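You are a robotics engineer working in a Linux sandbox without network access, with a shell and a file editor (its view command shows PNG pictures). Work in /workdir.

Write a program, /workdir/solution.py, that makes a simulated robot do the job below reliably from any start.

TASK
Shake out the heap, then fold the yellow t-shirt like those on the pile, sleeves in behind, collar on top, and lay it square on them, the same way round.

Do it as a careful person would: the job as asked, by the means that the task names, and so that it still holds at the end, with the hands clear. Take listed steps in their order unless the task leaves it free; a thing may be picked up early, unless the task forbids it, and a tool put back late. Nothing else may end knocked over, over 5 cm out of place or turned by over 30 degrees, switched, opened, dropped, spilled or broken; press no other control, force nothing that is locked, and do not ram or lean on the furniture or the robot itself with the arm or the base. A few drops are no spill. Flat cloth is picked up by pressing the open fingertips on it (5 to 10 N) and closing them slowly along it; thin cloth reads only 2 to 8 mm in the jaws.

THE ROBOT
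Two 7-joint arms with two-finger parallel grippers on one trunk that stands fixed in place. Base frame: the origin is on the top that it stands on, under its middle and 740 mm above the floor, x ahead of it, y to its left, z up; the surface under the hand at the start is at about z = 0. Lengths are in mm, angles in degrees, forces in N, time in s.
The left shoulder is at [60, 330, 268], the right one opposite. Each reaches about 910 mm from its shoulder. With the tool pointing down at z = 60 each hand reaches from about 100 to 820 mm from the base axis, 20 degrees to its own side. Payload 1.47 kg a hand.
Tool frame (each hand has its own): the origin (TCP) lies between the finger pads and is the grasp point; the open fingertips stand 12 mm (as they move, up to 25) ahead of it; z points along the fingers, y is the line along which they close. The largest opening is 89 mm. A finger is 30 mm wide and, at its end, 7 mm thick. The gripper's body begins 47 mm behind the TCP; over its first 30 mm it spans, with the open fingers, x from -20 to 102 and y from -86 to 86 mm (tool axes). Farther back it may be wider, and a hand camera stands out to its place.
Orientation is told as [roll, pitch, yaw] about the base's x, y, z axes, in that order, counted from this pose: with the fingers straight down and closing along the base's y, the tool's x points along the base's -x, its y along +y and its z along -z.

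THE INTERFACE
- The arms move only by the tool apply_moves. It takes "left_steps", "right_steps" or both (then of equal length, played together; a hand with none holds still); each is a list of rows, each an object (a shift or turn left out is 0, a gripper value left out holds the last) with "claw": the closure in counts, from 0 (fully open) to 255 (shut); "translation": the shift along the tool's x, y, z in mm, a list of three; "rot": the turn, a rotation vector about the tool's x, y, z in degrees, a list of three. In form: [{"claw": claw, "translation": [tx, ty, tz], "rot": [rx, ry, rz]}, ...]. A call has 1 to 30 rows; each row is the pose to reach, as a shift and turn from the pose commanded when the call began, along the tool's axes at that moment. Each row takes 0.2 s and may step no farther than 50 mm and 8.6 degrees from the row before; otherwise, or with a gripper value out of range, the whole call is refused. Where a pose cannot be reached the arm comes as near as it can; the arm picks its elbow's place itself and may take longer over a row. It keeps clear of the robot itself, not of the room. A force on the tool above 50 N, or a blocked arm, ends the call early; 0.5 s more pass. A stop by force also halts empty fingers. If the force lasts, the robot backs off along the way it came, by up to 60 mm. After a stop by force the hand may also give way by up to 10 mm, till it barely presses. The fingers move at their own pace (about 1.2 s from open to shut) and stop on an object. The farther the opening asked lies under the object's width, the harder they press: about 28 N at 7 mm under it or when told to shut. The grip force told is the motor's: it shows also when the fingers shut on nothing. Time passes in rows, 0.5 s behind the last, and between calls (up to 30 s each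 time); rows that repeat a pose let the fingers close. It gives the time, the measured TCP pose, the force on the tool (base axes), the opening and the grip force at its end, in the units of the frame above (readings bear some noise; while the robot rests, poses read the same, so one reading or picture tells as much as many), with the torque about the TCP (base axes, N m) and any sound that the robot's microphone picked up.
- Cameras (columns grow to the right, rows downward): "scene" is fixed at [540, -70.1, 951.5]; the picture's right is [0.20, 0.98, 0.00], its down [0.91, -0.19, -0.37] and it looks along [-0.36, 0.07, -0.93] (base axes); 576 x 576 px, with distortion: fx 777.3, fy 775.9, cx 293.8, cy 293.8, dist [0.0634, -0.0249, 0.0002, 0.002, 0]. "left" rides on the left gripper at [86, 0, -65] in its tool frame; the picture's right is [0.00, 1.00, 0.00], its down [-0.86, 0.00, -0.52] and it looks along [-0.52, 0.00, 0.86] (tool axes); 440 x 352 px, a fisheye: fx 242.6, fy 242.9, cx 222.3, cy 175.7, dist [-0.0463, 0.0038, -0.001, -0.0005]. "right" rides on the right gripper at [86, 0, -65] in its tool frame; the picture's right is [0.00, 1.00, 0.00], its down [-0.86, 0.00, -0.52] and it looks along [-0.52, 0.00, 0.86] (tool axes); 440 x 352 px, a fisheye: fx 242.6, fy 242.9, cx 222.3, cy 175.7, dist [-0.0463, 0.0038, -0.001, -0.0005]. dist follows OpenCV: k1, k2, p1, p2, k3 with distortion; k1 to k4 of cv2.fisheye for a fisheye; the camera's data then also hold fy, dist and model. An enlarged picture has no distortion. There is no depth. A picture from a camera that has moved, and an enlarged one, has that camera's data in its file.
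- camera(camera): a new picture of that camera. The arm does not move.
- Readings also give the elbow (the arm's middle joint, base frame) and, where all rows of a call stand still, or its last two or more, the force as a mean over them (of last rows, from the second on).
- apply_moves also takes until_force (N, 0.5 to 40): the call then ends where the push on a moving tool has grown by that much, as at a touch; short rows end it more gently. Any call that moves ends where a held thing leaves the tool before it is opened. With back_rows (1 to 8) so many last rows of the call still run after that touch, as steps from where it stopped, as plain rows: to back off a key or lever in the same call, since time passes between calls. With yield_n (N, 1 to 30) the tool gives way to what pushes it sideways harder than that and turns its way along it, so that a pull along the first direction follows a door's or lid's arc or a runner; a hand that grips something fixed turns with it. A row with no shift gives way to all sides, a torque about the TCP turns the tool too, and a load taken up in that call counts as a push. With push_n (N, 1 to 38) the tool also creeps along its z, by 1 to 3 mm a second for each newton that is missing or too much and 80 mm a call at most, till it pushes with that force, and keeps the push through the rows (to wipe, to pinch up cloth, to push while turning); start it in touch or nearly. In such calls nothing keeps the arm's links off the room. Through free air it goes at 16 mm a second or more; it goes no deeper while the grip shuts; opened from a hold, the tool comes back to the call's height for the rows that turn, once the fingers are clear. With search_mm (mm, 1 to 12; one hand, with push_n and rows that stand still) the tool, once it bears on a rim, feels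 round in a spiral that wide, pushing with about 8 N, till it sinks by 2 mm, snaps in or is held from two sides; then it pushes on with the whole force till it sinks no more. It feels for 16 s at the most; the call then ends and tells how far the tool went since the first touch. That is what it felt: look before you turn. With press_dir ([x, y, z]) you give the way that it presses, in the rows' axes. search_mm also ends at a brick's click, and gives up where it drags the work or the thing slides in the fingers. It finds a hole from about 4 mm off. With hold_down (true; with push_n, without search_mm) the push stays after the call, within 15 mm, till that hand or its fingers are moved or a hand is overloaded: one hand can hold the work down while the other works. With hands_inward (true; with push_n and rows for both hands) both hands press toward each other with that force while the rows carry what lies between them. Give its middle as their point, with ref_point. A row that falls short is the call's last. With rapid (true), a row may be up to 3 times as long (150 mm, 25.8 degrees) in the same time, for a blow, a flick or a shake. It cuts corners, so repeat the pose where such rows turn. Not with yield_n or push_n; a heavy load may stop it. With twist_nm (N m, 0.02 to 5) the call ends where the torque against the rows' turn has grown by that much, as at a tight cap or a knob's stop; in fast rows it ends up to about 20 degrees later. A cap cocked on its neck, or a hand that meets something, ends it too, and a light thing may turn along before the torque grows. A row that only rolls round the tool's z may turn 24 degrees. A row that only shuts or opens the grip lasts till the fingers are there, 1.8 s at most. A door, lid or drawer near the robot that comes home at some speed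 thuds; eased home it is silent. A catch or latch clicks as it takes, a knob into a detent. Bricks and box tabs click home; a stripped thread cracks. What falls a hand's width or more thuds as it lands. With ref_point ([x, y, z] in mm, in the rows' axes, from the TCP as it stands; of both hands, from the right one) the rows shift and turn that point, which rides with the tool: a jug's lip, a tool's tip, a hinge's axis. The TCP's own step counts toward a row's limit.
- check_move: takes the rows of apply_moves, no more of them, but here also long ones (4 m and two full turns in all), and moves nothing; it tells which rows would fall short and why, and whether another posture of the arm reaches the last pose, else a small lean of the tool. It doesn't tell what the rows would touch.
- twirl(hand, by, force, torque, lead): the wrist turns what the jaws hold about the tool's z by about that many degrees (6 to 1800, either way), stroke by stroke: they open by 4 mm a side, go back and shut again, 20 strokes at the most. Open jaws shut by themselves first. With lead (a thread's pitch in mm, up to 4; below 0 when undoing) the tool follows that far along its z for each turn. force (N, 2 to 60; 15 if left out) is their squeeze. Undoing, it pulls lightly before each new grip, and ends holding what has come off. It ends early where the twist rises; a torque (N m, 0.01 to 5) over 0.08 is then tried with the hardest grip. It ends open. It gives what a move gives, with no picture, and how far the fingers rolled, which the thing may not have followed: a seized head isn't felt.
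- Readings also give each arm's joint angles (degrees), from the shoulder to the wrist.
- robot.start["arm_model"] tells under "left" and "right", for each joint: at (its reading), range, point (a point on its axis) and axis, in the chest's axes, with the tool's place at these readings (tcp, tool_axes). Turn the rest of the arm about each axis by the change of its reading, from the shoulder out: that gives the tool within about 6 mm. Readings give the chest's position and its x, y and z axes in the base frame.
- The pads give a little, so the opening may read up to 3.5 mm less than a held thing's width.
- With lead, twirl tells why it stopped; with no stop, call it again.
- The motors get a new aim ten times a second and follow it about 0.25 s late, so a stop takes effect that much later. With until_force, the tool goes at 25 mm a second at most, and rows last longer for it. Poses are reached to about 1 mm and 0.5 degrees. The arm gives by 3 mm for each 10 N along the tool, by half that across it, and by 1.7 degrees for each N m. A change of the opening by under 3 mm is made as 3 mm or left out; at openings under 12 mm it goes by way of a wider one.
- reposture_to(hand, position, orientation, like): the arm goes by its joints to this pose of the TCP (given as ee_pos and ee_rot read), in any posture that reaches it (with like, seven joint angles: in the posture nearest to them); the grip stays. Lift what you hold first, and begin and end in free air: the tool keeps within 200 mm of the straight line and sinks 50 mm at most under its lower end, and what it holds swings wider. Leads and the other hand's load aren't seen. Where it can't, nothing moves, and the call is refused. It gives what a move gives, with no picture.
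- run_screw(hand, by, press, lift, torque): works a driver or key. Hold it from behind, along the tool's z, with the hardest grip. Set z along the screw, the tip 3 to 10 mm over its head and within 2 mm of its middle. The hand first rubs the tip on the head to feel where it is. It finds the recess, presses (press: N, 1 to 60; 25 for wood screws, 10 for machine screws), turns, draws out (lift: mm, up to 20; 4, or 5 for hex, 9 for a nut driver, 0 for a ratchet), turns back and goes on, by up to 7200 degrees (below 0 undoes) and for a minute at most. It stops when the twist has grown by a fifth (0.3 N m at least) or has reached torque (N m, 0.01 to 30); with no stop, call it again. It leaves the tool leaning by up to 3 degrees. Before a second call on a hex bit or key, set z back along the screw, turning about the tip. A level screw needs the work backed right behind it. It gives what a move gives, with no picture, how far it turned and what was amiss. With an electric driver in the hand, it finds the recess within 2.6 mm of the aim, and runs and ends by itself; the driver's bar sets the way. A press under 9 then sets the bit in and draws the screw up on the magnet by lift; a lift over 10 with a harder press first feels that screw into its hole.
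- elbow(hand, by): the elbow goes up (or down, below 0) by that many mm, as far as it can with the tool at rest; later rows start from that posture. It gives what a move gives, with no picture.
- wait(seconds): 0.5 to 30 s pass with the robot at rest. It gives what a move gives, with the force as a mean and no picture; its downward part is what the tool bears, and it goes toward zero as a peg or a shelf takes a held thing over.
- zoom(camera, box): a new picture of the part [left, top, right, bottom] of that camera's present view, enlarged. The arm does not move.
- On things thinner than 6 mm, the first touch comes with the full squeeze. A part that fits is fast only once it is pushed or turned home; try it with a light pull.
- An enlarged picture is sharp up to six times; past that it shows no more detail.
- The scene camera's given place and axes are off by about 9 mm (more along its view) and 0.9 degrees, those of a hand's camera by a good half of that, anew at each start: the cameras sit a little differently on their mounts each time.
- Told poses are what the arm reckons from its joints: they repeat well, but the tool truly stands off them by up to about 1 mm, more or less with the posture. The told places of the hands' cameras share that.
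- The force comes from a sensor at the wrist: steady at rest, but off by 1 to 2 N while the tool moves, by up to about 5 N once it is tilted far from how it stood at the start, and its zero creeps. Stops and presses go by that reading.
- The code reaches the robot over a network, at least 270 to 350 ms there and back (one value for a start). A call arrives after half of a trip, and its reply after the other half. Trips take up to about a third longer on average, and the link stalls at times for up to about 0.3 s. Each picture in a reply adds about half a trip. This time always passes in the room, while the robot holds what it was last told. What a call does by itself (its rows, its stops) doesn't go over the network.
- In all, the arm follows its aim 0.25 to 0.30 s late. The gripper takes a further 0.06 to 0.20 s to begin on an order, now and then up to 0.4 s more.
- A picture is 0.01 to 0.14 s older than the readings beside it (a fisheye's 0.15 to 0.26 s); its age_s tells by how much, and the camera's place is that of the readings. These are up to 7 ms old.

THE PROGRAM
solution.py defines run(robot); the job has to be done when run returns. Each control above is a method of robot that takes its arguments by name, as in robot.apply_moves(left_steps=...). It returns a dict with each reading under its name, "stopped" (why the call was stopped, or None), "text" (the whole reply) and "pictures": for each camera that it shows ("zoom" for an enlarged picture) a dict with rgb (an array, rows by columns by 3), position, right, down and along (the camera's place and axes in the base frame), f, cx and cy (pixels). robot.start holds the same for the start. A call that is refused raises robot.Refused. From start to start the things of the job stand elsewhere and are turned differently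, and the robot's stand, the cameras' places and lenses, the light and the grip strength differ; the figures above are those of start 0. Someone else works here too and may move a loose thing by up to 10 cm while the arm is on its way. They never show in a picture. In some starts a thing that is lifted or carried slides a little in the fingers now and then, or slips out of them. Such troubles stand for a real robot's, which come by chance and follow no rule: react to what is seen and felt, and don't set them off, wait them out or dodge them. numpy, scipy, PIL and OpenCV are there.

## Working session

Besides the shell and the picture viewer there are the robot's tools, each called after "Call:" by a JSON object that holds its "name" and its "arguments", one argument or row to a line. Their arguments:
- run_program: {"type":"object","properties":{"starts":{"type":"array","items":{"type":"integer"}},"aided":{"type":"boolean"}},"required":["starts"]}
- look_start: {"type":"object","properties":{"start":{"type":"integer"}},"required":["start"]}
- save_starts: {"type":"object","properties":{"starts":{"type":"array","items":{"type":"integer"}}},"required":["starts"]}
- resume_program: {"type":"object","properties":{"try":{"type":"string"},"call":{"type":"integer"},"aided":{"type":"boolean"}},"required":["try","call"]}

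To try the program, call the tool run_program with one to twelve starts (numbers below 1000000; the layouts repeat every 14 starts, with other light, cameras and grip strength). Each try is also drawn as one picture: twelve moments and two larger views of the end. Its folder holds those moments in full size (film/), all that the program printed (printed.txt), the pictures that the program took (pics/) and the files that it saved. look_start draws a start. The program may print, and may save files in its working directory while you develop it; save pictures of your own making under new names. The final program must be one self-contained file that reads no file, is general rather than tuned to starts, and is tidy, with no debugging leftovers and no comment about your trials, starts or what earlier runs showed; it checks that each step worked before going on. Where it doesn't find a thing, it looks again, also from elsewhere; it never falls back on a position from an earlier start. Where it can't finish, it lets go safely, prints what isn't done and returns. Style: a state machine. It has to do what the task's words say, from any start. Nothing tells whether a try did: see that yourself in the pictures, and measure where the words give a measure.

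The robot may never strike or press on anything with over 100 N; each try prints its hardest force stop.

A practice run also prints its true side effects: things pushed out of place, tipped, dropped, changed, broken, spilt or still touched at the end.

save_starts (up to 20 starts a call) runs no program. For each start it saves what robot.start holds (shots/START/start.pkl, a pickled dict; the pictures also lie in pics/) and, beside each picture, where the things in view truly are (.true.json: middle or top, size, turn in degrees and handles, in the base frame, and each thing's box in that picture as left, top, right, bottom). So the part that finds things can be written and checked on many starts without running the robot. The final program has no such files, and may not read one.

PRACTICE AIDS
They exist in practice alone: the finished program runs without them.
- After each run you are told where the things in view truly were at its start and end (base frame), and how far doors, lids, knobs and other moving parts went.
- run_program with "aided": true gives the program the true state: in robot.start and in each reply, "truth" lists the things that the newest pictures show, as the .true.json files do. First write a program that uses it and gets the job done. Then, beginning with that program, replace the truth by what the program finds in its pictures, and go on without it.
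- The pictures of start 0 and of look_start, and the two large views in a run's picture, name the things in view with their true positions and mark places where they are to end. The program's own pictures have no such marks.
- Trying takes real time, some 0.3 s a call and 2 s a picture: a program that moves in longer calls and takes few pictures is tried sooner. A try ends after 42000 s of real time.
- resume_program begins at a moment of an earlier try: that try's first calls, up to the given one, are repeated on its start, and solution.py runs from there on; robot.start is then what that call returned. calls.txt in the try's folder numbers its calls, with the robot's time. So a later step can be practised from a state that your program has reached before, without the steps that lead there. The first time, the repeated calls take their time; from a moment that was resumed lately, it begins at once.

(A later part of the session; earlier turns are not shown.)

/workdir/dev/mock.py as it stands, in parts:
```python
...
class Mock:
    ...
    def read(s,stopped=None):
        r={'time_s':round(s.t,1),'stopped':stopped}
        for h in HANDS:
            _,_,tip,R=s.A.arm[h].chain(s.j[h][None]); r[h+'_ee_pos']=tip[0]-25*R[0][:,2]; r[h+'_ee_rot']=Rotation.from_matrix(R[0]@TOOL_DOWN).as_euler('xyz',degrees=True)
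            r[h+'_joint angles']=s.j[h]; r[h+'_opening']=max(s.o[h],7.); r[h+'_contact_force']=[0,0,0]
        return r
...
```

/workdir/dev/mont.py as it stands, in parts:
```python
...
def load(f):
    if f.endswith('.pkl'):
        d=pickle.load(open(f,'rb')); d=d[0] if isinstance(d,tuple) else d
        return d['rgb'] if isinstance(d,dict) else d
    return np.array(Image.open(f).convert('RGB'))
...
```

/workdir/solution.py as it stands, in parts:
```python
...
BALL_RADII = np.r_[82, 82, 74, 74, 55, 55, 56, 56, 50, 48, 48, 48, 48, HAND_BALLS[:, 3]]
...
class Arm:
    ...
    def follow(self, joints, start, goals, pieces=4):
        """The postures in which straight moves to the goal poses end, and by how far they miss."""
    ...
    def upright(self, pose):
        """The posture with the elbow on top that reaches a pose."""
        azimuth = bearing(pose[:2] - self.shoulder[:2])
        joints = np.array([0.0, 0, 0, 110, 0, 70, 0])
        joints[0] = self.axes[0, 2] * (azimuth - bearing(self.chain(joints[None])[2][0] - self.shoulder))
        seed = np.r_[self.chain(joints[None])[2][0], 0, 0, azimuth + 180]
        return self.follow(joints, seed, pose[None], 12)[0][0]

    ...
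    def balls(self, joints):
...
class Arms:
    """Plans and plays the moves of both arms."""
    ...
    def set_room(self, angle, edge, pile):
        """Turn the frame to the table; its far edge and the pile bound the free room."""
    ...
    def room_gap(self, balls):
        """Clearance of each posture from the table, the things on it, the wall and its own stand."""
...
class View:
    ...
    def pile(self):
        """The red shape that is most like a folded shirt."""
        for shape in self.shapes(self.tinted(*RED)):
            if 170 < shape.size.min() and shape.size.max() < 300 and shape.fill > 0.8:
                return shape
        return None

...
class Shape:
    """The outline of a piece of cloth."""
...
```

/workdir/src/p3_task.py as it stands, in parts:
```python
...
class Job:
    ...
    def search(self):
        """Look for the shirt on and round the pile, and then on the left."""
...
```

View /tmp/m0.png

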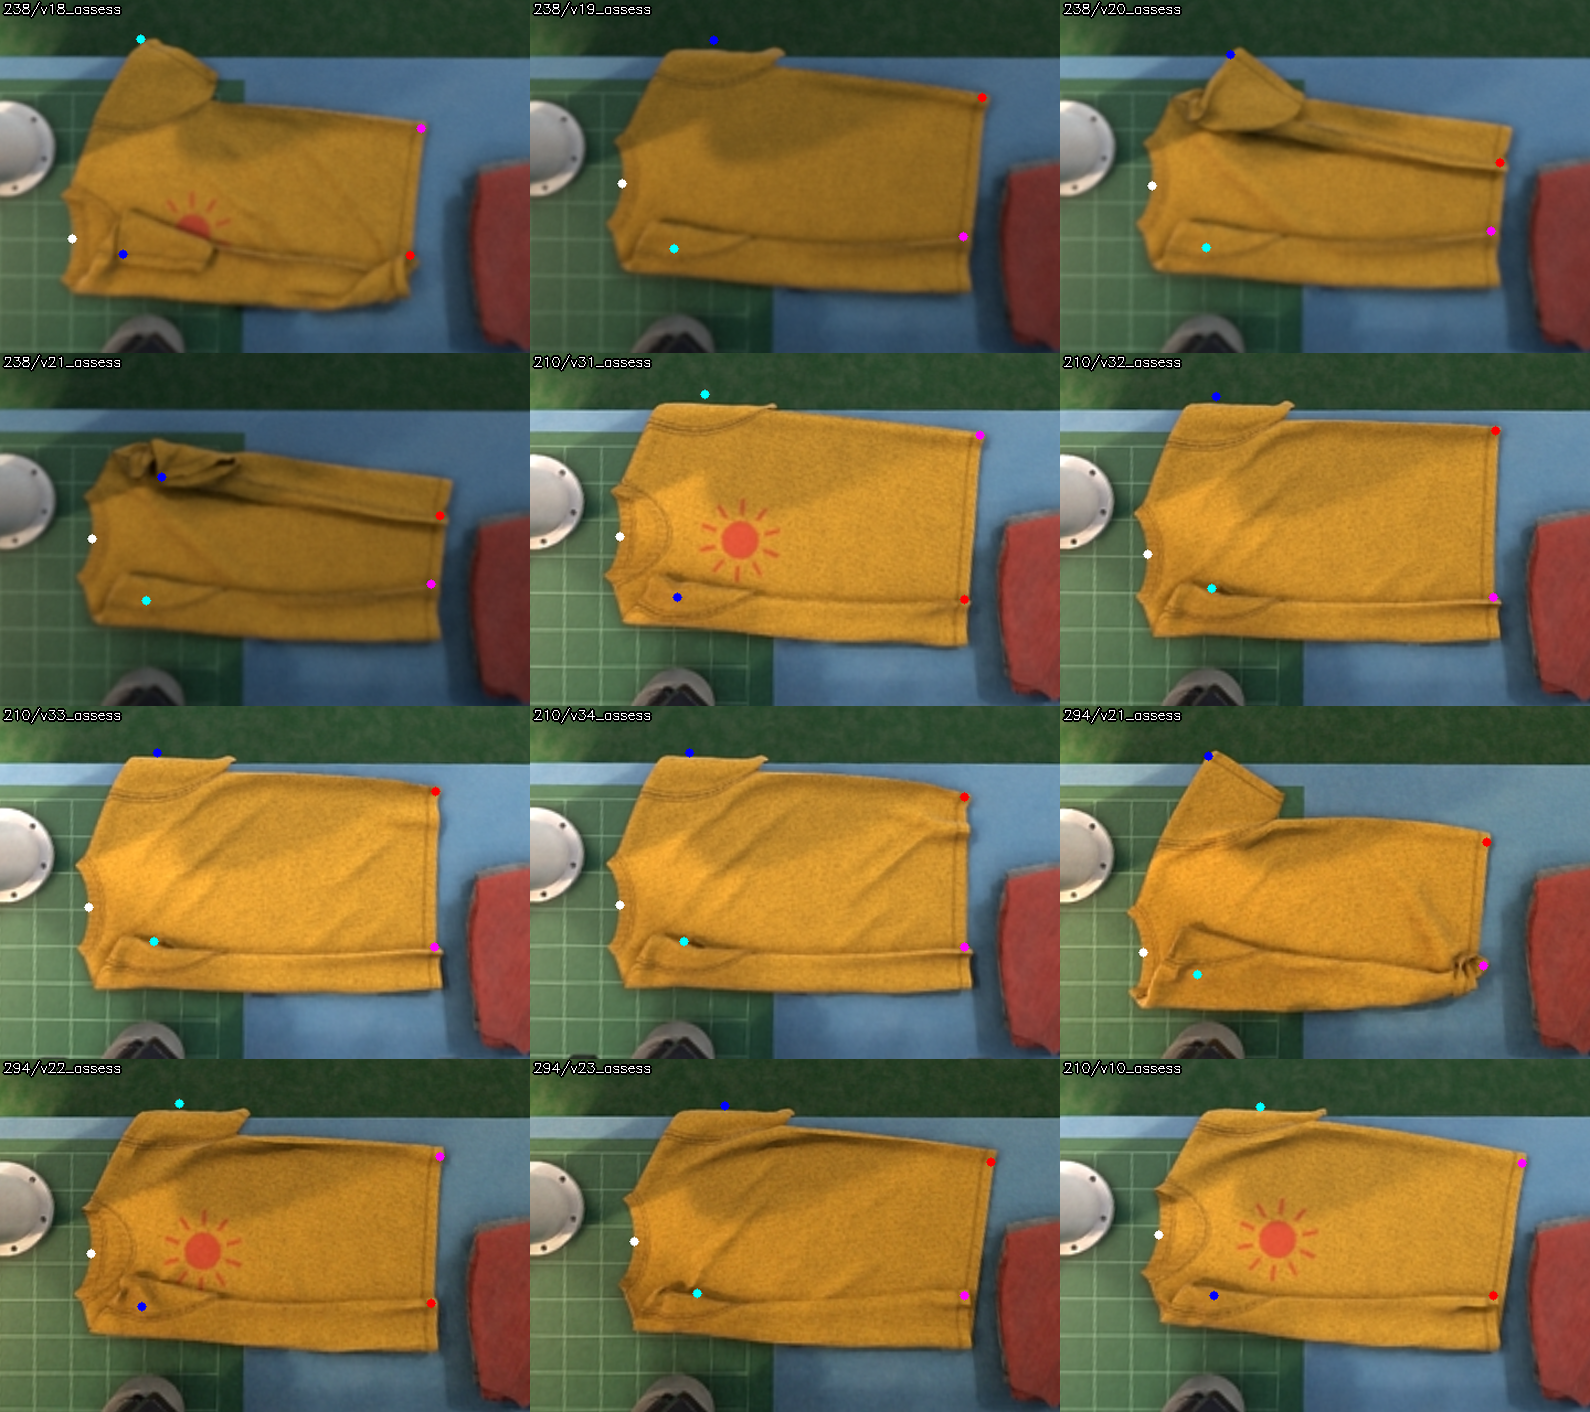

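```bash
cd /workdir && awk '/pic v08/,/pic v12/' runs/043_start210/log.txt | cut -c1-200; echo ......; awk '/pic v32/,/pic v33/' runs/043_start210/log.txt | cut -c1-200; echo ......; awk '/pic v07/,/pic v09/' runs/043_start288/log.txt | cut -c1-200; cat dev/xr6.py
```

```text
   #52 pic v08_take_sleeve ([[259, 107, 5], [325, -189, 96], [416, -57, 22], [196, 200, 13]], [367.0, 128.0, 2.0], 0.52, 107.0)
   #53 t=139.8 [1401] apply l [428, -58, 29] F[0, 0, 6] o2.9 r [317, -175, 116] F[0, 0, 0] o3.5  
      plan worst 15 now 21 elbow err 4 0 lean [-0. -8. 87.] [-24.   8. 105.]
   #54 t=144.2 [1465] apply l [247, 241, 465] F[0, 0, -1] o2.9 r [476, 5, 466] F[0, 0, 0] o3.2  
      plan worst 13 now 51 elbow err 1 1 lean [ -3.   8. 177.] [  8.   0. 105.]
== lay_and_fold_near_side
   #55 t=147.2 [1504] apply l [220, 271, 466] F[2, -2, 0] o2.9 r [507, -26, 466] F[-2, 2, 0] o3.2 stopped in row 7 (right hand): the force on the tool changed by as much as was asked; the commanded po
   span 394
   #56 t=149.9 [1540] apply l [228, 261, 465] F[0, 0, -1] o2.9 r [498, -18, 464] F[0, 0, -1] o3.2  
      plan worst 25 now 54 elbow err 3 1 lean [ -7.  16. 177.] [  8.   0. 105.]
   drag end [([70.0, 33.0], 93), ([87.0, -361.0], 45)]
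   #57 t=155.7 [1619] apply l [34, 76, 119] F[1, 0, 0] o2.9 r [323, -193, 72] F[0, 1, 0] o3.2  
      plan worst 17 now 18 elbow err 3 4 lean [-16.   8. 177.] [-16.   8. 105.]
   #58 t=159.6 [1671] apply l [125, 154, 142] F[0, 0, 0] o40.6 r [352, -155, 144] F[0, 0, 0] o40.3  
      plan worst 19 now 17 elbow err 2 3 lean [ -1.  14. 177.] [-16.   8. 105.]
== assess
   #59 t=163.8 [1676] apply l [258, 37, 467] F[0, 0, 0] o89.0 r [640, -118, 357] F[0, 0, 0] o88.3  
      plan worst 21 now 68 elbow err 3 1 lean [ 15.   0. 180.] [  8.  -0. 180.]
   #60 t=165.0 [1677] repos l [258, 37, 467] F[0, 0, 0] o89.0 r [640, -118, 356] F[0, 0, 0] o88.3  
   #61 t=167.1 [1678] repos l [258, 37, 467] F[0, 0, 0] o89.0 r [641, -119, 356] F[0, 0, 0] o88.3  
   #62 pic v09_assess ([[480, -75, 2], [343, -185, 13], [75, 90, 5], [302, 283, 4]], [42.0, 164.0, 2.0], 0.68, 31.0)
   shape 2 125644 [ 228.7 -145.9] [483.9 364. ] fill 0.71 print 0 [0.28, 0.28, 0.3, 0.31]
   cross w 234 276 len 479 hemskew 1.2 taper 6.0 rough 7/3/2 beyond 90 ang -5.3 near 63 collar 84 line 96 errs [-1, 4]
== turn_over
   grips {'l': ([310.0, 24.0], 175, 0), 'r': ([271.0, -370.0], 265, 0)} 
   #63 t=174.9 [1712] apply l [214, 246, 30] F[-2, 2, 17] o2.6 r [456, -68, 27] F[0, 1, 6] o3.2  
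      plan worst 10 now 20 elbow err 16 1 lean [-36.   3. 175.] [ -0.  -0. 265.]
   #64 t=178.1 [1752] apply l [247, 240, 466] F[0, 0, -1] o2.6 r [475, 6, 464] F[0, 0, 0] o3.2  
      plan worst 30 now 50 elbow err 2 3 lean [ -3.   8. 180.] [  8.   0. 270.]
== lay_and_fold_near_side
   #65 t=181.5 [1784] apply l [212, 277, 466] F[2, -2, 0] o2.6 r [512, -32, 464] F[-2, 2, 0] o3.2 stopped in row 9 (right hand): the force on the tool changed by as much as was asked; the commanded po
   span 412
   #66 t=184.2 [1811] apply l [223, 268, 465] F[0, 0, 0] o2.6 r [504, -24, 466] F[-1, 1, -1] o3.2  
      plan worst 27 now 54 elbow err 4 1 lean [ -8.  19. 180.] [  8.   0. 270.]
   drag end [([80.0, 34.0], 70), ([50.0, -378.0], 50)]
   #67 t=189.7 [1872] apply l [40, 84, 96] F[1, -1, 0] o2.6 r [310, -226, 75] F[-1, 1, 0] o3.2  
      plan worst 20 now 19 elbow err 4 2 lean [-16.  16. 180.] [-24.   0. 270.]
   #68 t=193.4 [1913] apply l [104, 141, 141] F[0, -1, 0] o40.3 r [390, -136, 142] F[0, 0, 0] o40.0  
      plan worst 21 now 34 elbow err 2 2 lean [ -2.  10. 180.] [-16.   0. 270.]
== assess
   #69 t=197.0 [1919] apply l [260, 37, 465] F[0, 0, 0] o89.0 r [641, -119, 357] F[0, 0, 0] o89.0  
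      plan worst 30 now 68 elbow err 4 1 lean [ 15.   0. 180.] [  8.  -0. 180.]
   #70 t=198.6 [1920] repos l [259, 36, 468] F[0, 0, 0] o89.0 r [641, -119, 357] F[0, 0, 0] o89.0  
   #71 pic v10_assess ([[387, -162, 15], [542, -62, 2], [344, 243, -83], [118, 107, 5]], [123.0, 218.0, 2.0], 0.75, 32.0)
   shape 3 136662 [ 248.4 -168.5] [492.4 316.2] fill 0.88 print 1698 [0.27, 0.3, 0.34, 0.37]
   cross w 276 310 len 487 hemskew 2.5 taper 4.9 rough 4/1/2 beyond 12 ang -9.6 near 112 collar 126 line 96 errs [2, 1]
== turn_over
   grips {'l': ([389.0, -16.0], 170, 0), 'r': ([329.0, -406.0], 260, 0)} 
   #72 t=206.0 [1955] apply l [294, 266, 28] F[-1, 1, 7] o3.2 r [522, -55, 27] F[1, 1, 4] o3.8  
      plan worst 17 now 30 elbow err 3 2 lean [ -8.   1. 170.] [ -0.  -0. 260.]
   #73 t=209.3 [1994] apply l [248, 240, 464] F[0, 0, 0] o2.9 r [476, 6, 465] F[0, 0, 0] o3.5  
      plan worst 30 now 52 elbow err 2 1 lean [ -3.   8. 180.] [  8.   0. 270.]
== lay_and_fold_near_side
   #74 t=212.9 [2028] apply l [212, 279, 464] F[2, -2, -1] o3.2 r [515, -34, 466] F[-2, 2, 0] o3.5 stopped in row 9 (left hand): the force on the tool changed by as much as was asked; the commanded po
   span 417
   #75 t=215.8 [2056] apply l [221, 270, 464] F[0, 0, -1] o2.9 r [506, -26, 464] F[0, 1, 0] o3.5  
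      plan worst 26 now 53 elbow err 0 1 lean [ -9.  19. 180.] [  8.   0. 270.]
   drag end [([70.0, 36.0], 56), ([60.0, -380.0], 64)]
   #76 t=221.5 [2121] apply l [29, 81, 82] F[1, 0, 0] o2.9 r [320, -227, 90] F[0, 1, 0] o3.5  
      plan worst 11 now 14 elbow err 5 4 lean [-16.   8. 180.] [-16.  16. 270.]
   #77 t=225.3 [2156] apply l [104, 145, 142] F[0, 0, 0] o40.6 r [390, -140, 141] F[0, 0, 0] o40.3  
      plan worst 17 now 33 elbow err 3 0 lean [ -1.  11. 180.] [-16.   0. 270.]
== assess
   #78 t=228.9 [2159] apply l [257, 37, 465] F[0, 0, 0] o88.3 r [641, -119, 355] F[0, 0, 0] o88.3  
      plan worst 30 now 66 elbow err 3 1 lean [ 15.   0. 180.] [  8.  -0. 180.]
   #79 t=230.4 [2160] repos l [257, 37, 465] F[0, 0, 0] o88.3 r [641, -118, 356] F[0, 0, 0] o88.3  
   #80 pic v11_assess ([[518, -20, 2], [372, -166, 18], [109, 101, 5], [299, 299, -22]], [65.0, 177.0, 2.0], 0.75, 33.0)
   shape 3 137685 [ 247.  -147.6] [495.8 347.6] fill 0.80 print 0 [0.27, 0.3, 0.31, 0.37]
   cross w 287 274 len 486 hemskew 0.9 taper 1.8 rough 4/1/1 beyond 70 ang 2.4 near 77 collar 90 line 96 errs [-3, 1]
== turn_over
   ?? best left room -8 (0,0) leg 2 L[329, 55, -1, -44, -2, 182] R[362, -361, -1, 0, 0, 92]
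   ?? best left room -8 (0,0) leg 2 L[329, 55, -1, -44, -2, 182] R[362, -361, -1, 0, 0, 272]
   grips {'l': ([330.0, 34.0], 2, 0), 'r': ([341.0, -362.0], 92, 0)} 
   #81 t=237.3 [2167] apply l [211, 228, 195] F[0, 0, 0] o42.9 r [536, -22, 174] F[0, 0, 0] o42.9  
   #82 t=242.0 [2198] apply l [219, 273, 29] F[-2, 2, 15] o1.9 r [499, -15, 27] F[0, 1, 5] o3.2  
      plan worst 5 now 25 elbow err 42 1 lean [-44.  -2.   2.] [-0.  0. 92.]
   #83 t=245.4 [2242] apply l [247, 240, 465] F[0, 0, -1] o1.9 r [474, 6, 464] F[0, 0, 0] o3.2  
      plan worst 11 now 52 elbow err 3 2 lean [-3.  8. -0.] [ 8.  0. 90.]
== lay_and_fold_near_side
   #84 t=248.8 [2278] apply l [213, 278, 465] F[2, -2, 0] o1.9 r [512, -31, 464] F[-2, 2, 0] o3.2 stopped in row 9 (right hand): the force on the tool changed by as much as was asked; the commanded po
   span 412
   #85 t=251.6 [2308] apply l [223, 266, 464] F[0, 0, 0] o1.9 r [505, -24, 466] F[0, 1, 0] o3.2  
      plan worst 29 now 56 elbow err 3 1 lean [-8. 19. -0.] [ 8.  0. 90.]
   drag end [([100.0, 34.0], 97), ([50.0, -378.0], 45)]
   #86 t=257.3 [2371] apply l [54, 98, 124] F[1, -1, 0] o1.9 r [310, -225, 70] F[0, 1, 0] o3.2  
      plan worst 15 now 15 elbow err 84 3 lean [-24.  16.  -0.] [-24.   0.  90.]
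   #87 t=261.5 [2414] apply l [102, 137, 142] F[0, 0, 0] o40.0 r [389, -139, 142] F[0, 0, 0] o40.0  
      plan worst 19 now 34 elbow err 3 0 lean [-2. 18. -0.] [-16.   0.  90.]
== assess
   #88 t=267.3 [2419] apply l [258, 37, 465] F[0, 0, 0] o89.0 r [642, -120, 356] F[0, 0, 0] o88.3  
      plan worst 30 now 73 elbow err 4 2 lean [ 15.   0. 180.] [  8.  -0. 180.]
   #89 t=269.3 [2420] repos l [259, 36, 467] F[0, 0, 0] o89.0 r [641, -120, 357] F[0, 0, 0] o88.3  
   #90 pic v12_assess ([[374, -167, 8], [513, -40, 3], [337, 258, -62], [97, 106, 5]], [102.0, 203.0, 2.0], 0.72, 31.0)
......
   #258 pic v32_assess ([[542, -12, 2], [379, -169, 14], [117, 109, 5], [307, 290, -66]], [88.0, 204.0, 2.0], 0.76, 28.0)
   shape 3 140226 [ 250.5 -149.5] [492. 324.] fill 0.88 print 0 [0.27, 0.29, 0.32, 0.33]
   cross w 291 299 len 485 hemskew 0.3 taper 1.0 rough 4/1/1 beyond 24 ang -1.8 near 94 collar 111 line 96 errs [-4, -3]
== fold_far_side
   grips {'l': ([395.0, 8.0], 178, 0), 'r': ([353.0, -373.0], 268, 0)} u 2
   #259 t=887.7 [6450] apply l [280, 291, 28] F[0, 0, 0] o0.0 r [515, -12, 28] F[1, 1, 4] o2.9  
      plan worst 17 now 30 elbow err 6 2 lean [-16.   1. 178.] [ -0.  -0. 268.]
fold_far_side: the left hand holds no cloth
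== let_go
   #260 t=889.7 [6473] apply l [276, 286, 121] F[0, 0, 0] o40.0 r [515, -12, 28] F[1, 1, 4] o2.9  
      plan worst 28 now 47 elbow err 1 0 lean [ -2.   3. 178.] [ -0.  -0. 268.]
   #261 t=892.0 [6488] apply l [277, 286, 121] F[0, 0, 0] o40.0 r [514, -14, 120] F[0, 1, 0] o40.0  
      plan worst 30 now 48 elbow err 2 1 lean [ -2.   3. 178.] [  0.   0. 268.]
== assess
   #262 t=895.4 [6491] apply l [259, 35, 467] F[0, 0, 0] o89.0 r [641, -118, 356] F[0, 1, 0] o89.0  
      plan worst 30 now 71 elbow err 3 2 lean [ 15.   0. 180.] [  8.  -0. 180.]
   #263 pic v33_assess ([[535, -19, 2], [384, -167, 14], [119, 108, 5], [304, 286, -69]], [90.0, 203.0, 2.0], 0.75, 28.0)
......
   #63 pic v07_assess ([[134, -233, 5], [388, -210, 9], [472, 182, -25], [176, 133, 5]], [204.0, 245.0, 2.0], 0.72, 41.0)
   shape 2 129261 [291.8   9.4] [495.9 339.3] fill 0.77 print 1615 [0.2, 0.29, 0.31, 0.35]
   cross w 266 295 len 458 hemskew 2.0 taper 4.2 rough 7/2/1 beyond 47 ang -3.4 near 131 collar 84 line 146 errs [-1, 4]
== turn_over
   grips {'l': ([393.0, 194.0], 177, 0), 'r': ([371.0, -190.0], 267, 0)} 
   #64 t=201.6 [1779] apply l [391, 200, 27] F[0, 0, 5] o4.3 r [376, -188, 27] F[1, 0, 5] o3.6  
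      plan worst 30 now 47 elbow err 5 1 lean [ -0.   0. 177.] [ -0.  -0. 267.]
   #65 t=204.8 [1855] apply l [392, 144, 465] F[0, 1, 0] o4.1 r [396, -188, 464] F[0, 0, 0] o3.2  
      plan worst 30 now 154 elbow err 1 1 lean [  0.   0. 180.] [  0.   0. 270.]
== lay_and_fold_near_side
   #66 t=208.1 [1909] apply l [391, 196, 466] F[0, -2, 0] o3.6 r [396, -239, 464] F[0, 3, 0] o3.2 stopped in row 9 (left hand): the force on the tool changed by as much as was asked; the commanded pos
   span 409
   #67 t=210.7 [1958] apply l [392, 183, 465] F[0, 0, 0] o3.2 r [396, -227, 465] F[0, 0, 0] o3.2  
      plan worst 30 now 165 elbow err 4 1 lean [  0.   0. 180.] [  0.   0. 270.]
   drag end [([121.0, 175.0], 45), ([120.0, -234.0], 82)]
   #68 t=217.2 [2111] apply l [122, 170, 70] F[0, -1, 0] o3.2 r [132, -222, 108] F[0, 0, 0] o3.2  
      plan worst 16 now 14 elbow err 5 7 lean [ -7.  20. 180.] [-20. -31. 270.]
   #69 t=221.7 [2174] apply l [207, 172, 143] F[0, 0, 0] o40.5 r [235, -225, 142] F[0, 0, 0] o40.5  
      plan worst 27 now 67 elbow err 1 2 lean [-12.   4. 180.] [-18.  -6. 270.]
== assess
   #70 t=226.1 [2177] apply l [238, -12, 466] F[0, 0, 0] o88.8 r [428, -392, 356] F[0, 0, 0] o88.8  
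      plan worst 30 now 94 elbow err 3 3 lean [ 15.   0. 180.] [  0.   0. 180.]
   #71 pic v08_assess ([[417, -258, 5], [212, -240, 18], [189, 141, 5], [480, 120, -48]], [246.0, 223.0, 2.0], 0.78, 36.0)
   shape 3 140645 [294.8 -12.2] [490.5 343.5] fill 0.83 print 0 [0.24, 0.28, 0.28, 0.34]
   cross w 282 301 len 486 hemskew 1.1 taper 2.7 rough 6/1/1 beyond 45 ang -1.4 near 128 collar 123 line 146 errs [2, 5]
== fold_far_side
   grips {'l': ([448.0, 134.0], 179, 0), 'r': ([389.0, -238.0], 269, 0)} u 23
   #72 t=233.2 [2213] apply l [448, 141, 27] F[0, 1, 5] o4.1 r [394, -237, 27] F[1, 0, 4] o2.8  
      plan worst 30 now 47 elbow err 4 1 lean [ -0.   0. 179.] [ -0.  -0. 269.]
   #73 t=238.6 [2284] apply l [299, 148, 142] F[0, 0, 0] o40.7 r [277, -227, 143] F[0, 0, 0] o40.7  
      plan worst 19 now 48 elbow err 5 1 lean [ 8.  0. 94.] [  0.  -8. 269.]
== assess
   #74 t=242.0 [2287] apply l [239, -13, 466] F[0, 0, 0] o88.8 r [428, -392, 357] F[0, -1, 0] o88.8  
      plan worst 30 now 86 elbow err 4 1 lean [ 15.   0. 180.] [  0.   0. 180.]
   #75 t=243.6 [2288] repos l [238, -13, 467] F[0, 0, 0] o88.8 r [427, -392, 356] F[0, -1, 0] o88.8  
   #76 t=245.0 [2289] repos l [238, -13, 467] F[0, 1, 0] o88.8 r [426, -391, 355] F[0, 0, 0] o88.8  
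   #77 pic v09_assess ([[284, -237, 11], [226, -231, 17], [189, 142, 5], [340, 102, 31]], [246.0, 224.0, 2.0], 0.55, 37.0)
TIME_LIMIT=0; STAGE_FREE=3; STOP_AT=('turn_over','take_edge','spread','fold_in_half')
R=lambda s,v,**k:dict(RESUME=f'/workdir/runs/036_start{s}/v{v}_assess.pkl',**k)
_sg=Job.sleeve_grip; SG={}
def sg(self,*a):
    g=_sg(self,*a); return g and replace(g,**SG)
Job.sleeve_grip=sg
```

```bash
cd /workdir && cat > dev/l0.py <<'E'
"python3 dev/l0.py RUNDIRS: left grip vs resulting centre line"
import sys,re,numpy as np
H=[0,45,70,100,142,200,280,340]; G=[0,10,22,42,75,127,208,275]
for r in sys.argv[1:]:
    L=open(r+'/log.txt').read().split('\n'); prev=None; cur=None
    for i,l in enumerate(L):
        m=re.search(r'cross w (\S+) (\S+) len.*beyond (\S+) ang (\S+) near (\S+) collar (\S+) line (\S+)',l)
        if m:
            wr,wl,b,ang,near,col,line=map(float,m.groups())
            if cur and 'flat' in cur and prev:
                tn=np.radians(ang)+ (wl-wr)/400   # near side's angle
                c=lambda p,y:p[0]+p[1]-np.tan(p[2])*y
                now=(near,col,tn)
                d=cur['g'][0]-c(prev,cur['g'][1]); cen=c(now,cur['y'])
                print(r[-12:],'grip %4.0f %4.0f yaw %4.0f lean %4.0f open %.1f d %4.0f | drag %3.0f h %3.0f flat %3.0f lean %s| centre %4.0f near %4.0f collar %4.0f wl %.0f  loss %4.0f'%(*cur['g'],cur['yaw'],cur['lean'],cur['o'],d,cur['x'],cur['h'],cur['flat'],cur['dl'],cen,cen-col,col,wl,d-(cen-cur['flat'])))
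            prev=(near,col,np.radians(ang)+(wl-wr)/400); cur=None
        if l.startswith('== turn_over'): cur={}
        if cur is not None:
            m=re.search(r"grips \{'l': \(\[(\S+), (\S+)\], (\S+),",l)
            if m and 'g' not in cur: cur['g']=(float(m[1]),float(m[2])); cur['yaw']=float(m[3])
            m=re.search(r'apply l \[\S+ \S+ (\d+)\] F\[.*?\] o(\S+)',l)
            if m and int(m[1])<40 and 'lean' not in cur:
                cur['o']=float(m[2]); k=re.search(r'lean \[\s*(\S+)',L[i+1]); cur['lean']=float(k[1]) if k else 99
            m=re.search(r'drag end \[\(\[(\S+), (\S+)\], (\d+)',l)
            if m:
                cur['x'],cur['y'],cur['h']=map(float,m.groups()); cur['flat']=cur['x']-np.interp(cur['h'],H,G)
                k=re.search(r'lean (\[.*?\])',L[i+2]); cur['dl']=k and k[1]
            if l.startswith('== let_go') or l.startswith('== take_edge'): cur=None
E
python3 dev/l0.py runs/043_start{210,238,294} runs/036_start{238,252,266,280} 2>/dev/null| sort -k8,8n; python3 dev/l0.py runs/043_start{287,288,291,283,286}  2>/dev/null
```

```text
036_start266 grip  301   43 yaw   -5 lean  -56 open 3.3 d   85 | drag 100 h 137 flat  29 lean [-6. -7. -0.]| centre  inf near  nan collar  inf wl 154  loss -inf
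036_start266 grip  307   50 yaw   -5 lean  -56 open 3.7 d  165 | drag 100 h 105 flat  54 lean [-24.  16.  -0.]| centre  221 near   96 collar  125 wl 303  loss   -2
036_start266 grip  333   55 yaw    4 lean  -56 open 3.0 d  196 | drag 100 h 151 flat  17 lean [-24.   8.  -1.]| centre  220 near  100 collar  120 wl 296  loss   -7
036_start280 grip  315   39 yaw   -1 lean  -56 open 3.6 d  177 | drag 100 h 117 flat  45 lean [-24.  16.  -0.]| centre  235 near  102 collar  133 wl 312  loss  -14
036_start280 grip  333   52 yaw    4 lean  -56 open 2.9 d  173 | drag  90 h 102 flat  46 lean [  8. -24.  -0.]| centre  231 near  103 collar  128 wl 308  loss  -11
043_start210 grip  308   47 yaw   -4 lean  -56 open 3.2 d  160 | drag 100 h  91 flat  64 lean [-24.  16.  -0.]| centre  230 near  107 collar  123 wl 313  loss   -6
043_start294 grip  305   35 yaw   -4 lean  -56 open 3.6 d  159 | drag 100 h 101 flat  57 lean [-24.  16.  -0.]| centre  216 near  100 collar  116 wl 289  loss    0
043_start294 grip  310   37 yaw   -2 lean  -56 open 3.2 d  174 | drag  90 h 103 flat  46 lean [  8. -24.  -0.]| centre  250 near  119 collar  131 wl 313  loss  -30
036_start252 grip  298   31 yaw   -6 lean  -52 open 3.6 d  169 | drag 100 h 119 flat  43 lean [-24.  16.  -0.]| centre  216 near   92 collar  124 wl 306  loss   -4
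036_start252 grip  307   30 yaw   -2 lean  -52 open 3.1 d  111 | drag 100 h 101 flat  57 lean [-24.  16.   0.]| centre  181 near   77 collar  104 wl 283  loss  -13
036_start238 grip  306   40 yaw   -8 lean  -51 open 2.3 d  162 | drag 100 h 100 flat  58 lean [-24.  24.  -0.]| centre  240 near  105 collar  135 wl 311  loss  -20
043_start210 grip  316   31 yaw    1 lean  -48 open 1.9 d   98 | drag  90 h 115 flat  36 lean [  0. -16.  -0.]| centre  158 near  104 collar   54 wl 211  loss  -24
043_start210 grip  326   31 yaw    6 lean  -48 open 2.6 d  169 | drag  90 h 115 flat  36 lean [-24.  24.  -0.]| centre  242 near  110 collar  132 wl 294  loss  -37
036_start238 grip  318   35 yaw   -4 lean  -44 open 2.9 d  161 | drag  80 h  68 flat  59 lean [-24.  24.   0.]| centre  237 near  100 collar  137 wl 309  loss  -17
036_start238 grip  346   49 yaw    4 lean  -44 open 2.0 d  177 | drag 100 h 108 flat  52 lean [-24.  16.  -0.]| centre  226 near   97 collar  129 wl 311  loss    2
036_start252 grip  295   22 yaw   -7 lean  -44 open 3.1 d  157 | drag 100 h 106 flat  53 lean [-24.  16.  -0.]| centre  214 near   88 collar  126 wl 304  loss   -4
043_start210 grip  330   34 yaw    2 lean  -44 open 1.9 d  163 | drag 100 h  97 flat  60 lean [-24.  16.  -0.]| centre  218 near   96 collar  122 wl 257  loss    5
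043_start210 grip  330   35 yaw    2 lean  -44 open 1.9 d  159 | drag 100 h  89 flat  65 lean [-24.  16.  -0.]| centre  224 near  102 collar  122 wl 294  loss    1
043_start238 grip  323   42 yaw   -6 lean  -44 open 2.3 d  168 | drag 100 h  99 flat  59 lean [-24.  24.  -0.]| centre  228 near  105 collar  123 wl 304  loss   -2
036_start238 grip  342   40 yaw    3 lean  -40 open 4.4 d  189 | drag  90 h 110 flat  40 lean [-24.  24.  -0.]| centre  226 near  100 collar  126 wl 304  loss    3
036_start266 grip  313   22 yaw  176 lean  -36 open 2.2 d  161 | drag  80 h  73 flat  56 lean [-16.  16. 180.]| centre  206 near   85 collar  121 wl 299  loss   11
043_start210 grip  310   24 yaw  175 lean  -36 open 2.6 d  163 | drag  80 h  70 flat  58 lean [-16.  16. 180.]| centre  241 near  115 collar  126 wl 310  loss  -20
043_start210 grip  337   19 yaw  180 lean  -32 open 2.6 d  161 | drag  77 h  45 flat  67 lean [-16.  16. 180.]| centre  234 near  105 collar  129 wl 309  loss   -5
043_start238 grip  342   17 yaw  173 lean  -28 open 2.0 d  117 | drag  80 h  70 flat  58 lean [-16.  16. 180.]| centre  173 near   71 collar  102 wl 227  loss    2
043_start238 grip  344   23 yaw  173 lean  -28 open 2.0 d  164 | drag  80 h  70 flat  58 lean [-16.  16. 180.]| centre  200 near   88 collar  112 wl 284  loss   22
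043_start238 grip  357   22 yaw  180 lean  -28 open 2.9 d  157 | drag  70 h  50 flat  58 lean [-16.   8. 180.]| centre  196 near   94 collar  102 wl 284  loss   18
036_start238 grip  372   13 yaw  181 lean  -24 open 2.3 d  159 | drag  80 h  65 flat  60 lean [ -8.   8. 180.]| centre  213 near   87 collar  126 wl 302  loss    6
036_start252 grip  334   -5 yaw  172 lean  -24 open 2.9 d  152 | drag  80 h  61 flat  62 lean [-16.   8. 180.]| centre  219 near   85 collar  134 wl 310  loss   -5
036_start266 grip  363   13 yaw  175 lean  -24 open 3.0 d  158 | drag  70 h  54 flat  56 lean [  0.  -8. 180.]| centre  209 near   93 collar  116 wl 302  loss    4
043_start238 grip  361   17 yaw  178 lean  -24 open 2.9 d  165 | drag  73 h  45 flat  63 lean [-16.   8. 180.]| centre  236 near  104 collar  132 wl 304  loss   -8
043_start238 grip  364   14 yaw  179 lean  -24 open 2.3 d  161 | drag  75 h  45 flat  65 lean [-16.  16. 180.]| centre  218 near   91 collar  127 wl 298  loss    8
036_start238 grip  323  -36 yaw  177 lean  -20 open 4.0 d  112 | drag  80 h  65 flat  60 lean [ -8.   0. 180.]| centre  242 near   61 collar  181 wl 291  loss  -70
036_start238 grip  381    7 yaw  177 lean  -20 open 2.3 d  159 | drag  80 h  70 flat  58 lean [-16.  16. 180.]| centre  219 near   92 collar  127 wl 295  loss   -2
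043_start294 grip  374    5 yaw  176 lean  -20 open 2.9 d  160 | drag  80 h  65 flat  60 lean [ -8.   8. 180.]| centre  229 near  105 collar  124 wl 305  loss   -8
036_start238 grip  385    1 yaw  174 lean  -16 open 2.9 d  160 | drag  80 h  65 flat  60 lean [ -8.   8. 180.]| centre  213 near   87 collar  126 wl 283  loss    7
036_start238 grip  387    8 yaw  175 lean  -16 open 1.6 d  162 | drag  73 h  45 flat  63 lean [-16.  16. 180.]| centre  239 near   97 collar  142 wl 328  loss  -14
036_start252 grip  375  -10 yaw  175 lean  -16 open 2.9 d  156 | drag  70 h  49 flat  58 lean [-16.   8. 180.]| centre  226 near   93 collar  133 wl 317  loss  -12
036_start252 grip  376    2 yaw  172 lean  -16 open 3.1 d  161 | drag  70 h  56 flat  55 lean [-16.   8. 180.]| centre  200 near   79 collar  121 wl 293  loss   16
036_start252 grip  381    5 yaw  175 lean  -16 open 3.1 d  156 | drag  80 h  78 flat  53 lean [-16.  16. 180.]| centre  198 near   78 collar  120 wl 286  loss   11
036_start266 grip  378   10 yaw  174 lean  -16 open 3.3 d  159 | drag  80 h  77 flat  53 lean [-16.  16. 180.]| centre  187 near   83 collar  104 wl 296  loss   26
036_start280 grip  388    1 yaw  175 lean  -16 open 2.4 d  159 | drag  70 h  54 flat  56 lean [-16.   8. 180.]| centre  183 near   74 collar  109 wl 297  loss   32
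043_start210 grip  386   10 yaw  173 lean  -16 open 3.5 d  157 | drag  74 h  45 flat  64 lean [-16.   8. 180.]| centre  205 near   94 collar  111 wl 299  loss   16
036_start238 grip  390   -7 yaw  173 lean  -12 open 3.2 d  152 | drag  80 h  70 flat  58 lean [ -8.   8. 180.]| centre  223 near   93 collar  130 wl 301  loss  -13
036_start238 grip  391   -4 yaw  173 lean  -12 open 3.2 d  153 | drag  80 h  70 flat  58 lean [-16.  16. 180.]| centre  170 near   69 collar  101 wl 284  loss   41
036_start280 grip  388   -9 yaw  170 lean  -12 open 3.1 d  156 | drag  70 h  60 flat  53 lean [ -8.   0. 180.]| centre  160 near   62 collar   98 wl 281  loss   48
043_start210 grip  383  -12 yaw  175 lean  -12 open 1.6 d  162 | drag  77 h  45 flat  67 lean [-16.  16. 180.]| centre  254 near  109 collar  145 wl 326  loss  -25
043_start238 grip  389  -13 yaw  175 lean  -12 open 2.9 d  155 | drag  72 h  45 flat  62 lean [-16.   8. 180.]| centre  203 near   86 collar  117 wl 293  loss   13
043_start294 grip  385   -8 yaw  168 lean  -12 open 4.0 d  139 | drag  80 h  66 flat  60 lean [ -8.   8. 180.]| centre  195 near   95 collar  100 wl 285  loss    4
043_start210 grip  386  -20 yaw  172 lean   -8 open 3.8 d  147 | drag  74 h  45 flat  64 lean [-16.   8. 180.]| centre  171 near   76 collar   95 wl 279  loss   41
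043_start210 grip  387  -25 yaw  170 lean   -8 open 2.6 d  136 | drag  76 h  45 flat  66 lean [-16.  16. 180.]| centre  176 near   92 collar   84 wl 266  loss   26
043_start210 grip  389  -16 yaw  170 lean   -8 open 3.2 d  152 | drag  70 h  56 flat  55 lean [-16.   8. 180.]| centre  167 near   77 collar   90 wl 274  loss   40
036_start238 grip  388  -49 yaw  172 lean   -0 open 4.0 d  153 | drag  80 h  68 flat  59 lean [-16.   8. 180.]| centre  153 near   60 collar   93 wl 285  loss   59
036_start266 grip  328   15 yaw   15 lean   31 open 3.3 d -inf | drag  90 h 153 flat   5 lean [-24.   8.   0.]| centre  143 near   55 collar   88 wl 218  loss -inf
043_start287 grip  394  182 yaw  172 lean   -0 open 2.7 d  186 | drag 118 h  45 flat 108 lean [-15.  12. 180.]| centre  261 near  129 collar  132 wl 310  loss   33
043_start287 grip  433  127 yaw  175 lean   -0 open 4.2 d  172 | drag 118 h  45 flat 108 lean [-15.  12. 180.]| centre  212 near  112 collar  100 wl 286  loss   68
043_start287 grip  394  190 yaw  183 lean   -0 open 3.0 d  183 | drag 118 h  45 flat 108 lean [-15.  12. 180.]| centre  221 near  112 collar  109 wl 300  loss   70
043_start288 grip  393  194 yaw  177 lean   -0 open 4.3 d  181 | drag 121 h  45 flat 111 lean [ -7.  20. 180.]| centre  247 near  124 collar  123 wl 301  loss   45
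043_start291 grip  380  172 yaw  178 lean   -0 open 3.0 d  182 | drag 119 h  45 flat 109 lean [ -5.  15. 180.]| centre  224 near  121 collar  103 wl 283  loss   68
043_start291 grip  405  164 yaw  183 lean   -0 open 3.0 d  182 | drag 119 h  45 flat 109 lean [-15.  12. 180.]| centre  226 near  113 collar  113 wl 303  loss   65
043_start291 grip  379  180 yaw  175 lean   -0 open 3.4 d  187 | drag 117 h  45 flat 107 lean [-15.  12. 180.]| centre  227 near  110 collar  117 wl 304  loss   67
043_start283 grip  395  199 yaw  175 lean   -0 open 3.1 d  174 | drag 149 h  45 flat 139 lean [-18.  15. 180.]| centre  257 near  149 collar  108 wl 288  loss   56
043_start283 grip  437  223 yaw  181 lean   -0 open 3.6 d  180 | drag 151 h  45 flat 141 lean [-18.  14. 180.]| centre  246 near  145 collar  101 wl 286  loss   75
043_start283 grip  422  221 yaw  181 lean   -0 open 3.1 d  176 | drag 154 h  45 flat 144 lean [-18.  14. 180.]| centre  247 near  148 collar   99 wl 285  loss   73
043_start283 grip  427  218 yaw  181 lean   -0 open 3.9 d  180 | drag 157 h  45 flat 147 lean [-18.  13. 180.]| centre  260 near  141 collar  119 wl 306  loss   67
043_start283 grip  445  200 yaw  178 lean   -0 open 3.1 d  183 | drag 152 h  45 flat 142 lean [-18.  14. 180.]| centre  262 near  147 collar  115 wl 294  loss   64
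043_start283 grip  442  203 yaw  179 lean   -0 open 3.1 d  180 | drag 152 h  45 flat 142 lean [-18.  14. 180.]| centre  243 near  144 collar   99 wl 303  loss   78
043_start283 grip  424  209 yaw  176 lean   -0 open 3.6 d  180 | drag 152 h  45 flat 142 lean [-18.  14. 180.]| centre  267 near  145 collar  122 wl 272  loss   56
043_start283 grip  443  202 yaw  182 lean   -0 open 3.6 d  175 | drag 152 h  45 flat 142 lean [-18.  14. 180.]| centre  251 near  145 collar  106 wl 286  loss   66
043_start283 grip  396  236 yaw  175 lean   -0 open 3.9 d -inf | drag 154 h  45 flat 144 lean [-18.  13. 180.]| centre  260 near  147 collar  113 wl 288  loss -inf
043_start283 grip  441  223 yaw  183 lean   -0 open 3.6 d  181 | drag 156 h  45 flat 146 lean [-18.  13. 180.]| centre  260 near  147 collar  113 wl 298  loss   67
043_start286 grip  407  167 yaw  175 lean   -0 open 3.9 d  183 | drag 148 h  45 flat 138 lean [ -8.  16. 180.]| centre  260 near  143 collar  117 wl 306  loss   60
043_start286 grip  445  167 yaw  178 lean   -0 open 3.5 d  185 | drag 145 h  45 flat 135 lean [ -8.  16. 180.]| centre  249 near  133 collar  116 wl 303  loss   70
043_start286 grip  397  170 yaw  172 lean   -0 open 4.3 d -inf | drag 144 h  45 flat 134 lean [ -8.  16. 180.]| centre  251 near  138 collar  113 wl 300  loss -inf
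```

```bash
cd /workdir && cat > /tmp/u.py <<'E'
import pickle
exec(open('/workdir/solution.py').read())
d=pickle.load(open('/workdir/runs/043_start210/v32_assess.pkl','rb')); m=d['mem']
st=pickle.load(open('/workdir/shots/0/start.pkl','rb'))
class R: start={**st,**m['start']}
A=Arms(R); A.set_room(m['angle'],m['edge'],Shape(m['pile'][:,None])); arm=A.arm['left']; print(arm.shoulder,arm.limits.tolist(),m['edge'],m['middle'],A.pile.points[:,1].max(), st['arm_model']['left']['range'])
for x,y in((390,-30),(390,-10),(390,0),(390,10),(390,20),(370,10),(360,20),(345,25),(325,30)):
  for yaw in(180,0):
    out=[]
    for lean in (0,-4,-8,-16):
        p0=np.array([380,-60,200,0,0,yaw],float); q0=arm.upright(p0); g=np.array([[x,y+21,0,lean,0,yaw]],float); q,miss=arm.follow(q0,p0,g,8); b=arm.balls(q)
        sl=np.minimum(q-arm.limits[:,0],arm.limits[:,1]-q)[0]
        own=np.linalg.norm(b[0,10:,None]-b[0,None,:6],axis=2)-BALL_RADII[10:,None]-BALL_RADII[:6]; i,j=np.unravel_index(own.argmin(),own.shape)
        out.append('room %3.0f j%d slack %4.1f own %3.0f(%d,%d)'%(A.room_gap(b)[0],sl.argmin()+1,sl.min(),own.min(),i+10,j))
    print(x,y,yaw,'r %.0f'%np.hypot(x-arm.shoulder[0],y+21-arm.shoulder[1]),' | '.join(out),np.round(q[0]))
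E
python3 /tmp/u.py
```

```text
[275.4 191.  267.9] [[-175.0, 175.0], [-116.0, 118.0], [-175.0, 175.0], [42.0, 178.0], [-175.0, 175.0], [-95.0, 178.0], [-175.0, 175.0]] 403.40739645925333 -166.8036163457244 -427.0 [[-175.0, 175.0], [-116.0, 118.0], [-175.0, 175.0], [-3.0, 181.0], [-175.0, 175.0], [-95.0, 178.0], [-175.0, 175.0]]
390 -30 180 r 230 room  31 j4 slack  1.1 own  31(10,3) | room  40 j4 slack  3.1 own  40(11,2) | room  45 j4 slack  5.3 own  47(11,2) | room  44 j4 slack 10.5 own  65(11,2) [ 17. -10. -12. 168.  19.  34.  34.]
390 -30 0 r 230 room  21 j4 slack  1.4 own  21(10,2) | room  24 j4 slack  3.1 own  24(10,2) | room  29 j4 slack  5.2 own  29(10,2) | room  44 j4 slack 10.1 own  44(10,2) [  43.  -13.  -40.  168.    7.   33. -137.]
390 -10 180 r 213 room  16 j4 slack -2.3 own  16(12,3) | room  23 j4 slack -0.1 own  23(11,2) | room  31 j4 slack  2.3 own  31(11,2) | room  44 j4 slack  7.6 own  50(11,2) [ 16. -13. -14. 170.  15.  34.  34.]
390 -10 0 r 213 room   6 j4 slack -1.8 own   6(10,2) | room  10 j4 slack  0.1 own  10(10,2) | room  15 j4 slack  2.3 own  15(10,2) | room  31 j4 slack  7.3 own  31(10,2) [  39.  -17.  -41.  171.    0.   33. -136.]
390 0 180 r 205 room   8 j4 slack -3.9 own   8(12,3) | room  15 j4 slack -1.7 own  15(11,2) | room  23 j4 slack  0.8 own  23(11,2) | room  43 j4 slack  6.3 own  43(11,2) [ 14. -15. -15. 172.  13.  35.  34.]
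390 0 0 r 205 room  -1 j4 slack -3.4 own  -1(10,2) | room   3 j4 slack -1.3 own   3(10,2) | room   9 j4 slack  0.9 own   9(10,2) | room  25 j4 slack  6.0 own  25(10,2) [  36.  -18.  -42.  172.   -3.   34. -135.]
390 10 180 r 197 room   0 j4 slack -5.6 own   0(12,3) | room   8 j4 slack -3.2 own   8(11,2) | room  16 j4 slack -0.7 own  16(11,2) | room  36 j4 slack  5.0 own  36(11,2) [ 13. -17. -16. 173.  11.  35.  33.]
390 10 0 r 197 room  -8 j4 slack -4.9 own  -8(10,2) | room  -3 j4 slack -2.8 own  -3(10,2) | room   3 j4 slack -0.4 own   3(10,2) | room  19 j4 slack  4.8 own  19(10,2) [  34.  -20.  -42.  173.   -6.   35. -135.]
390 20 180 r 189 room  -7 j4 slack -7.2 own  -7(11,2) | room   0 j4 slack -4.7 own   0(11,2) | room   9 j4 slack -2.1 own   9(11,2) | room  30 j4 slack  3.7 own  30(11,2) [ 12. -18. -17. 174.   9.  36.  33.]
390 20 0 r 189 room -15 j4 slack -6.5 own -15(10,2) | room -10 j4 slack -4.2 own -10(10,2) | room  -3 j4 slack -1.7 own  -3(10,2) | room  13 j4 slack  3.7 own  13(10,2) [  31.  -22.  -42.  174.   -9.   36. -135.]
370 10 180 r 186 room -11 j4 slack -7.8 own -11(12,3) | room  -3 j4 slack -5.6 own  -3(11,2) | room   4 j4 slack -3.3 own   4(11,2) | room  23 j4 slack  2.1 own  23(11,2) [ 15. -20. -14. 176.  12.  35.  36.]
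370 10 0 r 186 room -16 j4 slack -7.3 own -16(10,2) | room -12 j4 slack -5.3 own -12(10,2) | room  -6 j4 slack -3.1 own  -6(10,2) | room   8 j4 slack  1.9 own   8(10,2) [  33.  -23.  -39.  176.   -6.   35. -132.]
360 20 180 r 172 room -24 j4 slack -10.6 own -24(12,3) | room -16 j4 slack -8.5 own -16(11,2) | room  -9 j4 slack -6.1 own  -9(11,2) | room  10 j4 slack -0.7 own  10(11,2) [ 13. -24. -14. 179.  11.  36.  37.]
360 20 0 r 172 room -27 j4 slack -10.2 own -27(10,2) | room -22 j4 slack -8.1 own -22(10,2) | room -17 j4 slack -5.8 own -17(10,2) | room  -3 j4 slack -0.8 own  -3(10,2) [  30.  -27.  -38.  179.  -10.   36. -130.]
345 25 180 r 161 room -35 j4 slack -13.1 own -35(12,3) | room -28 j4 slack -11.1 own -28(11,2) | room -21 j4 slack -8.7 own -21(11,2) | room  -3 j4 slack -3.5 own  -3(11,2) [ 14. -28. -12. 182.  11.  37.  39.]
345 25 0 r 161 room -35 j4 slack -12.8 own -35(10,2) | room -32 j4 slack -10.8 own -32(10,2) | room -27 j4 slack -8.5 own -27(10,2) | room -14 j4 slack -3.5 own -14(10,2) [  28.  -31.  -35.  182.  -11.   37. -128.]
325 30 180 r 149 room -47 j4 slack -16.1 own -47(12,3) | room -41 j4 slack -14.2 own -41(11,2) | room -34 j4 slack -12.0 own -34(11,2) | room -18 j4 slack -7.0 own -18(11,2) [ 15. -34. -10. 185.  12.  39.  43.]
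325 30 0 r 149 room -46 j4 slack -16.0 own -46(11,2) | room -42 j4 slack -14.1 own -42(11,2) | room -37 j4 slack -11.9 own -37(10,2) | room -26 j4 slack -7.1 own -26(10,2) [  26.  -36.  -32.  185.  -11.   39. -125.]
```

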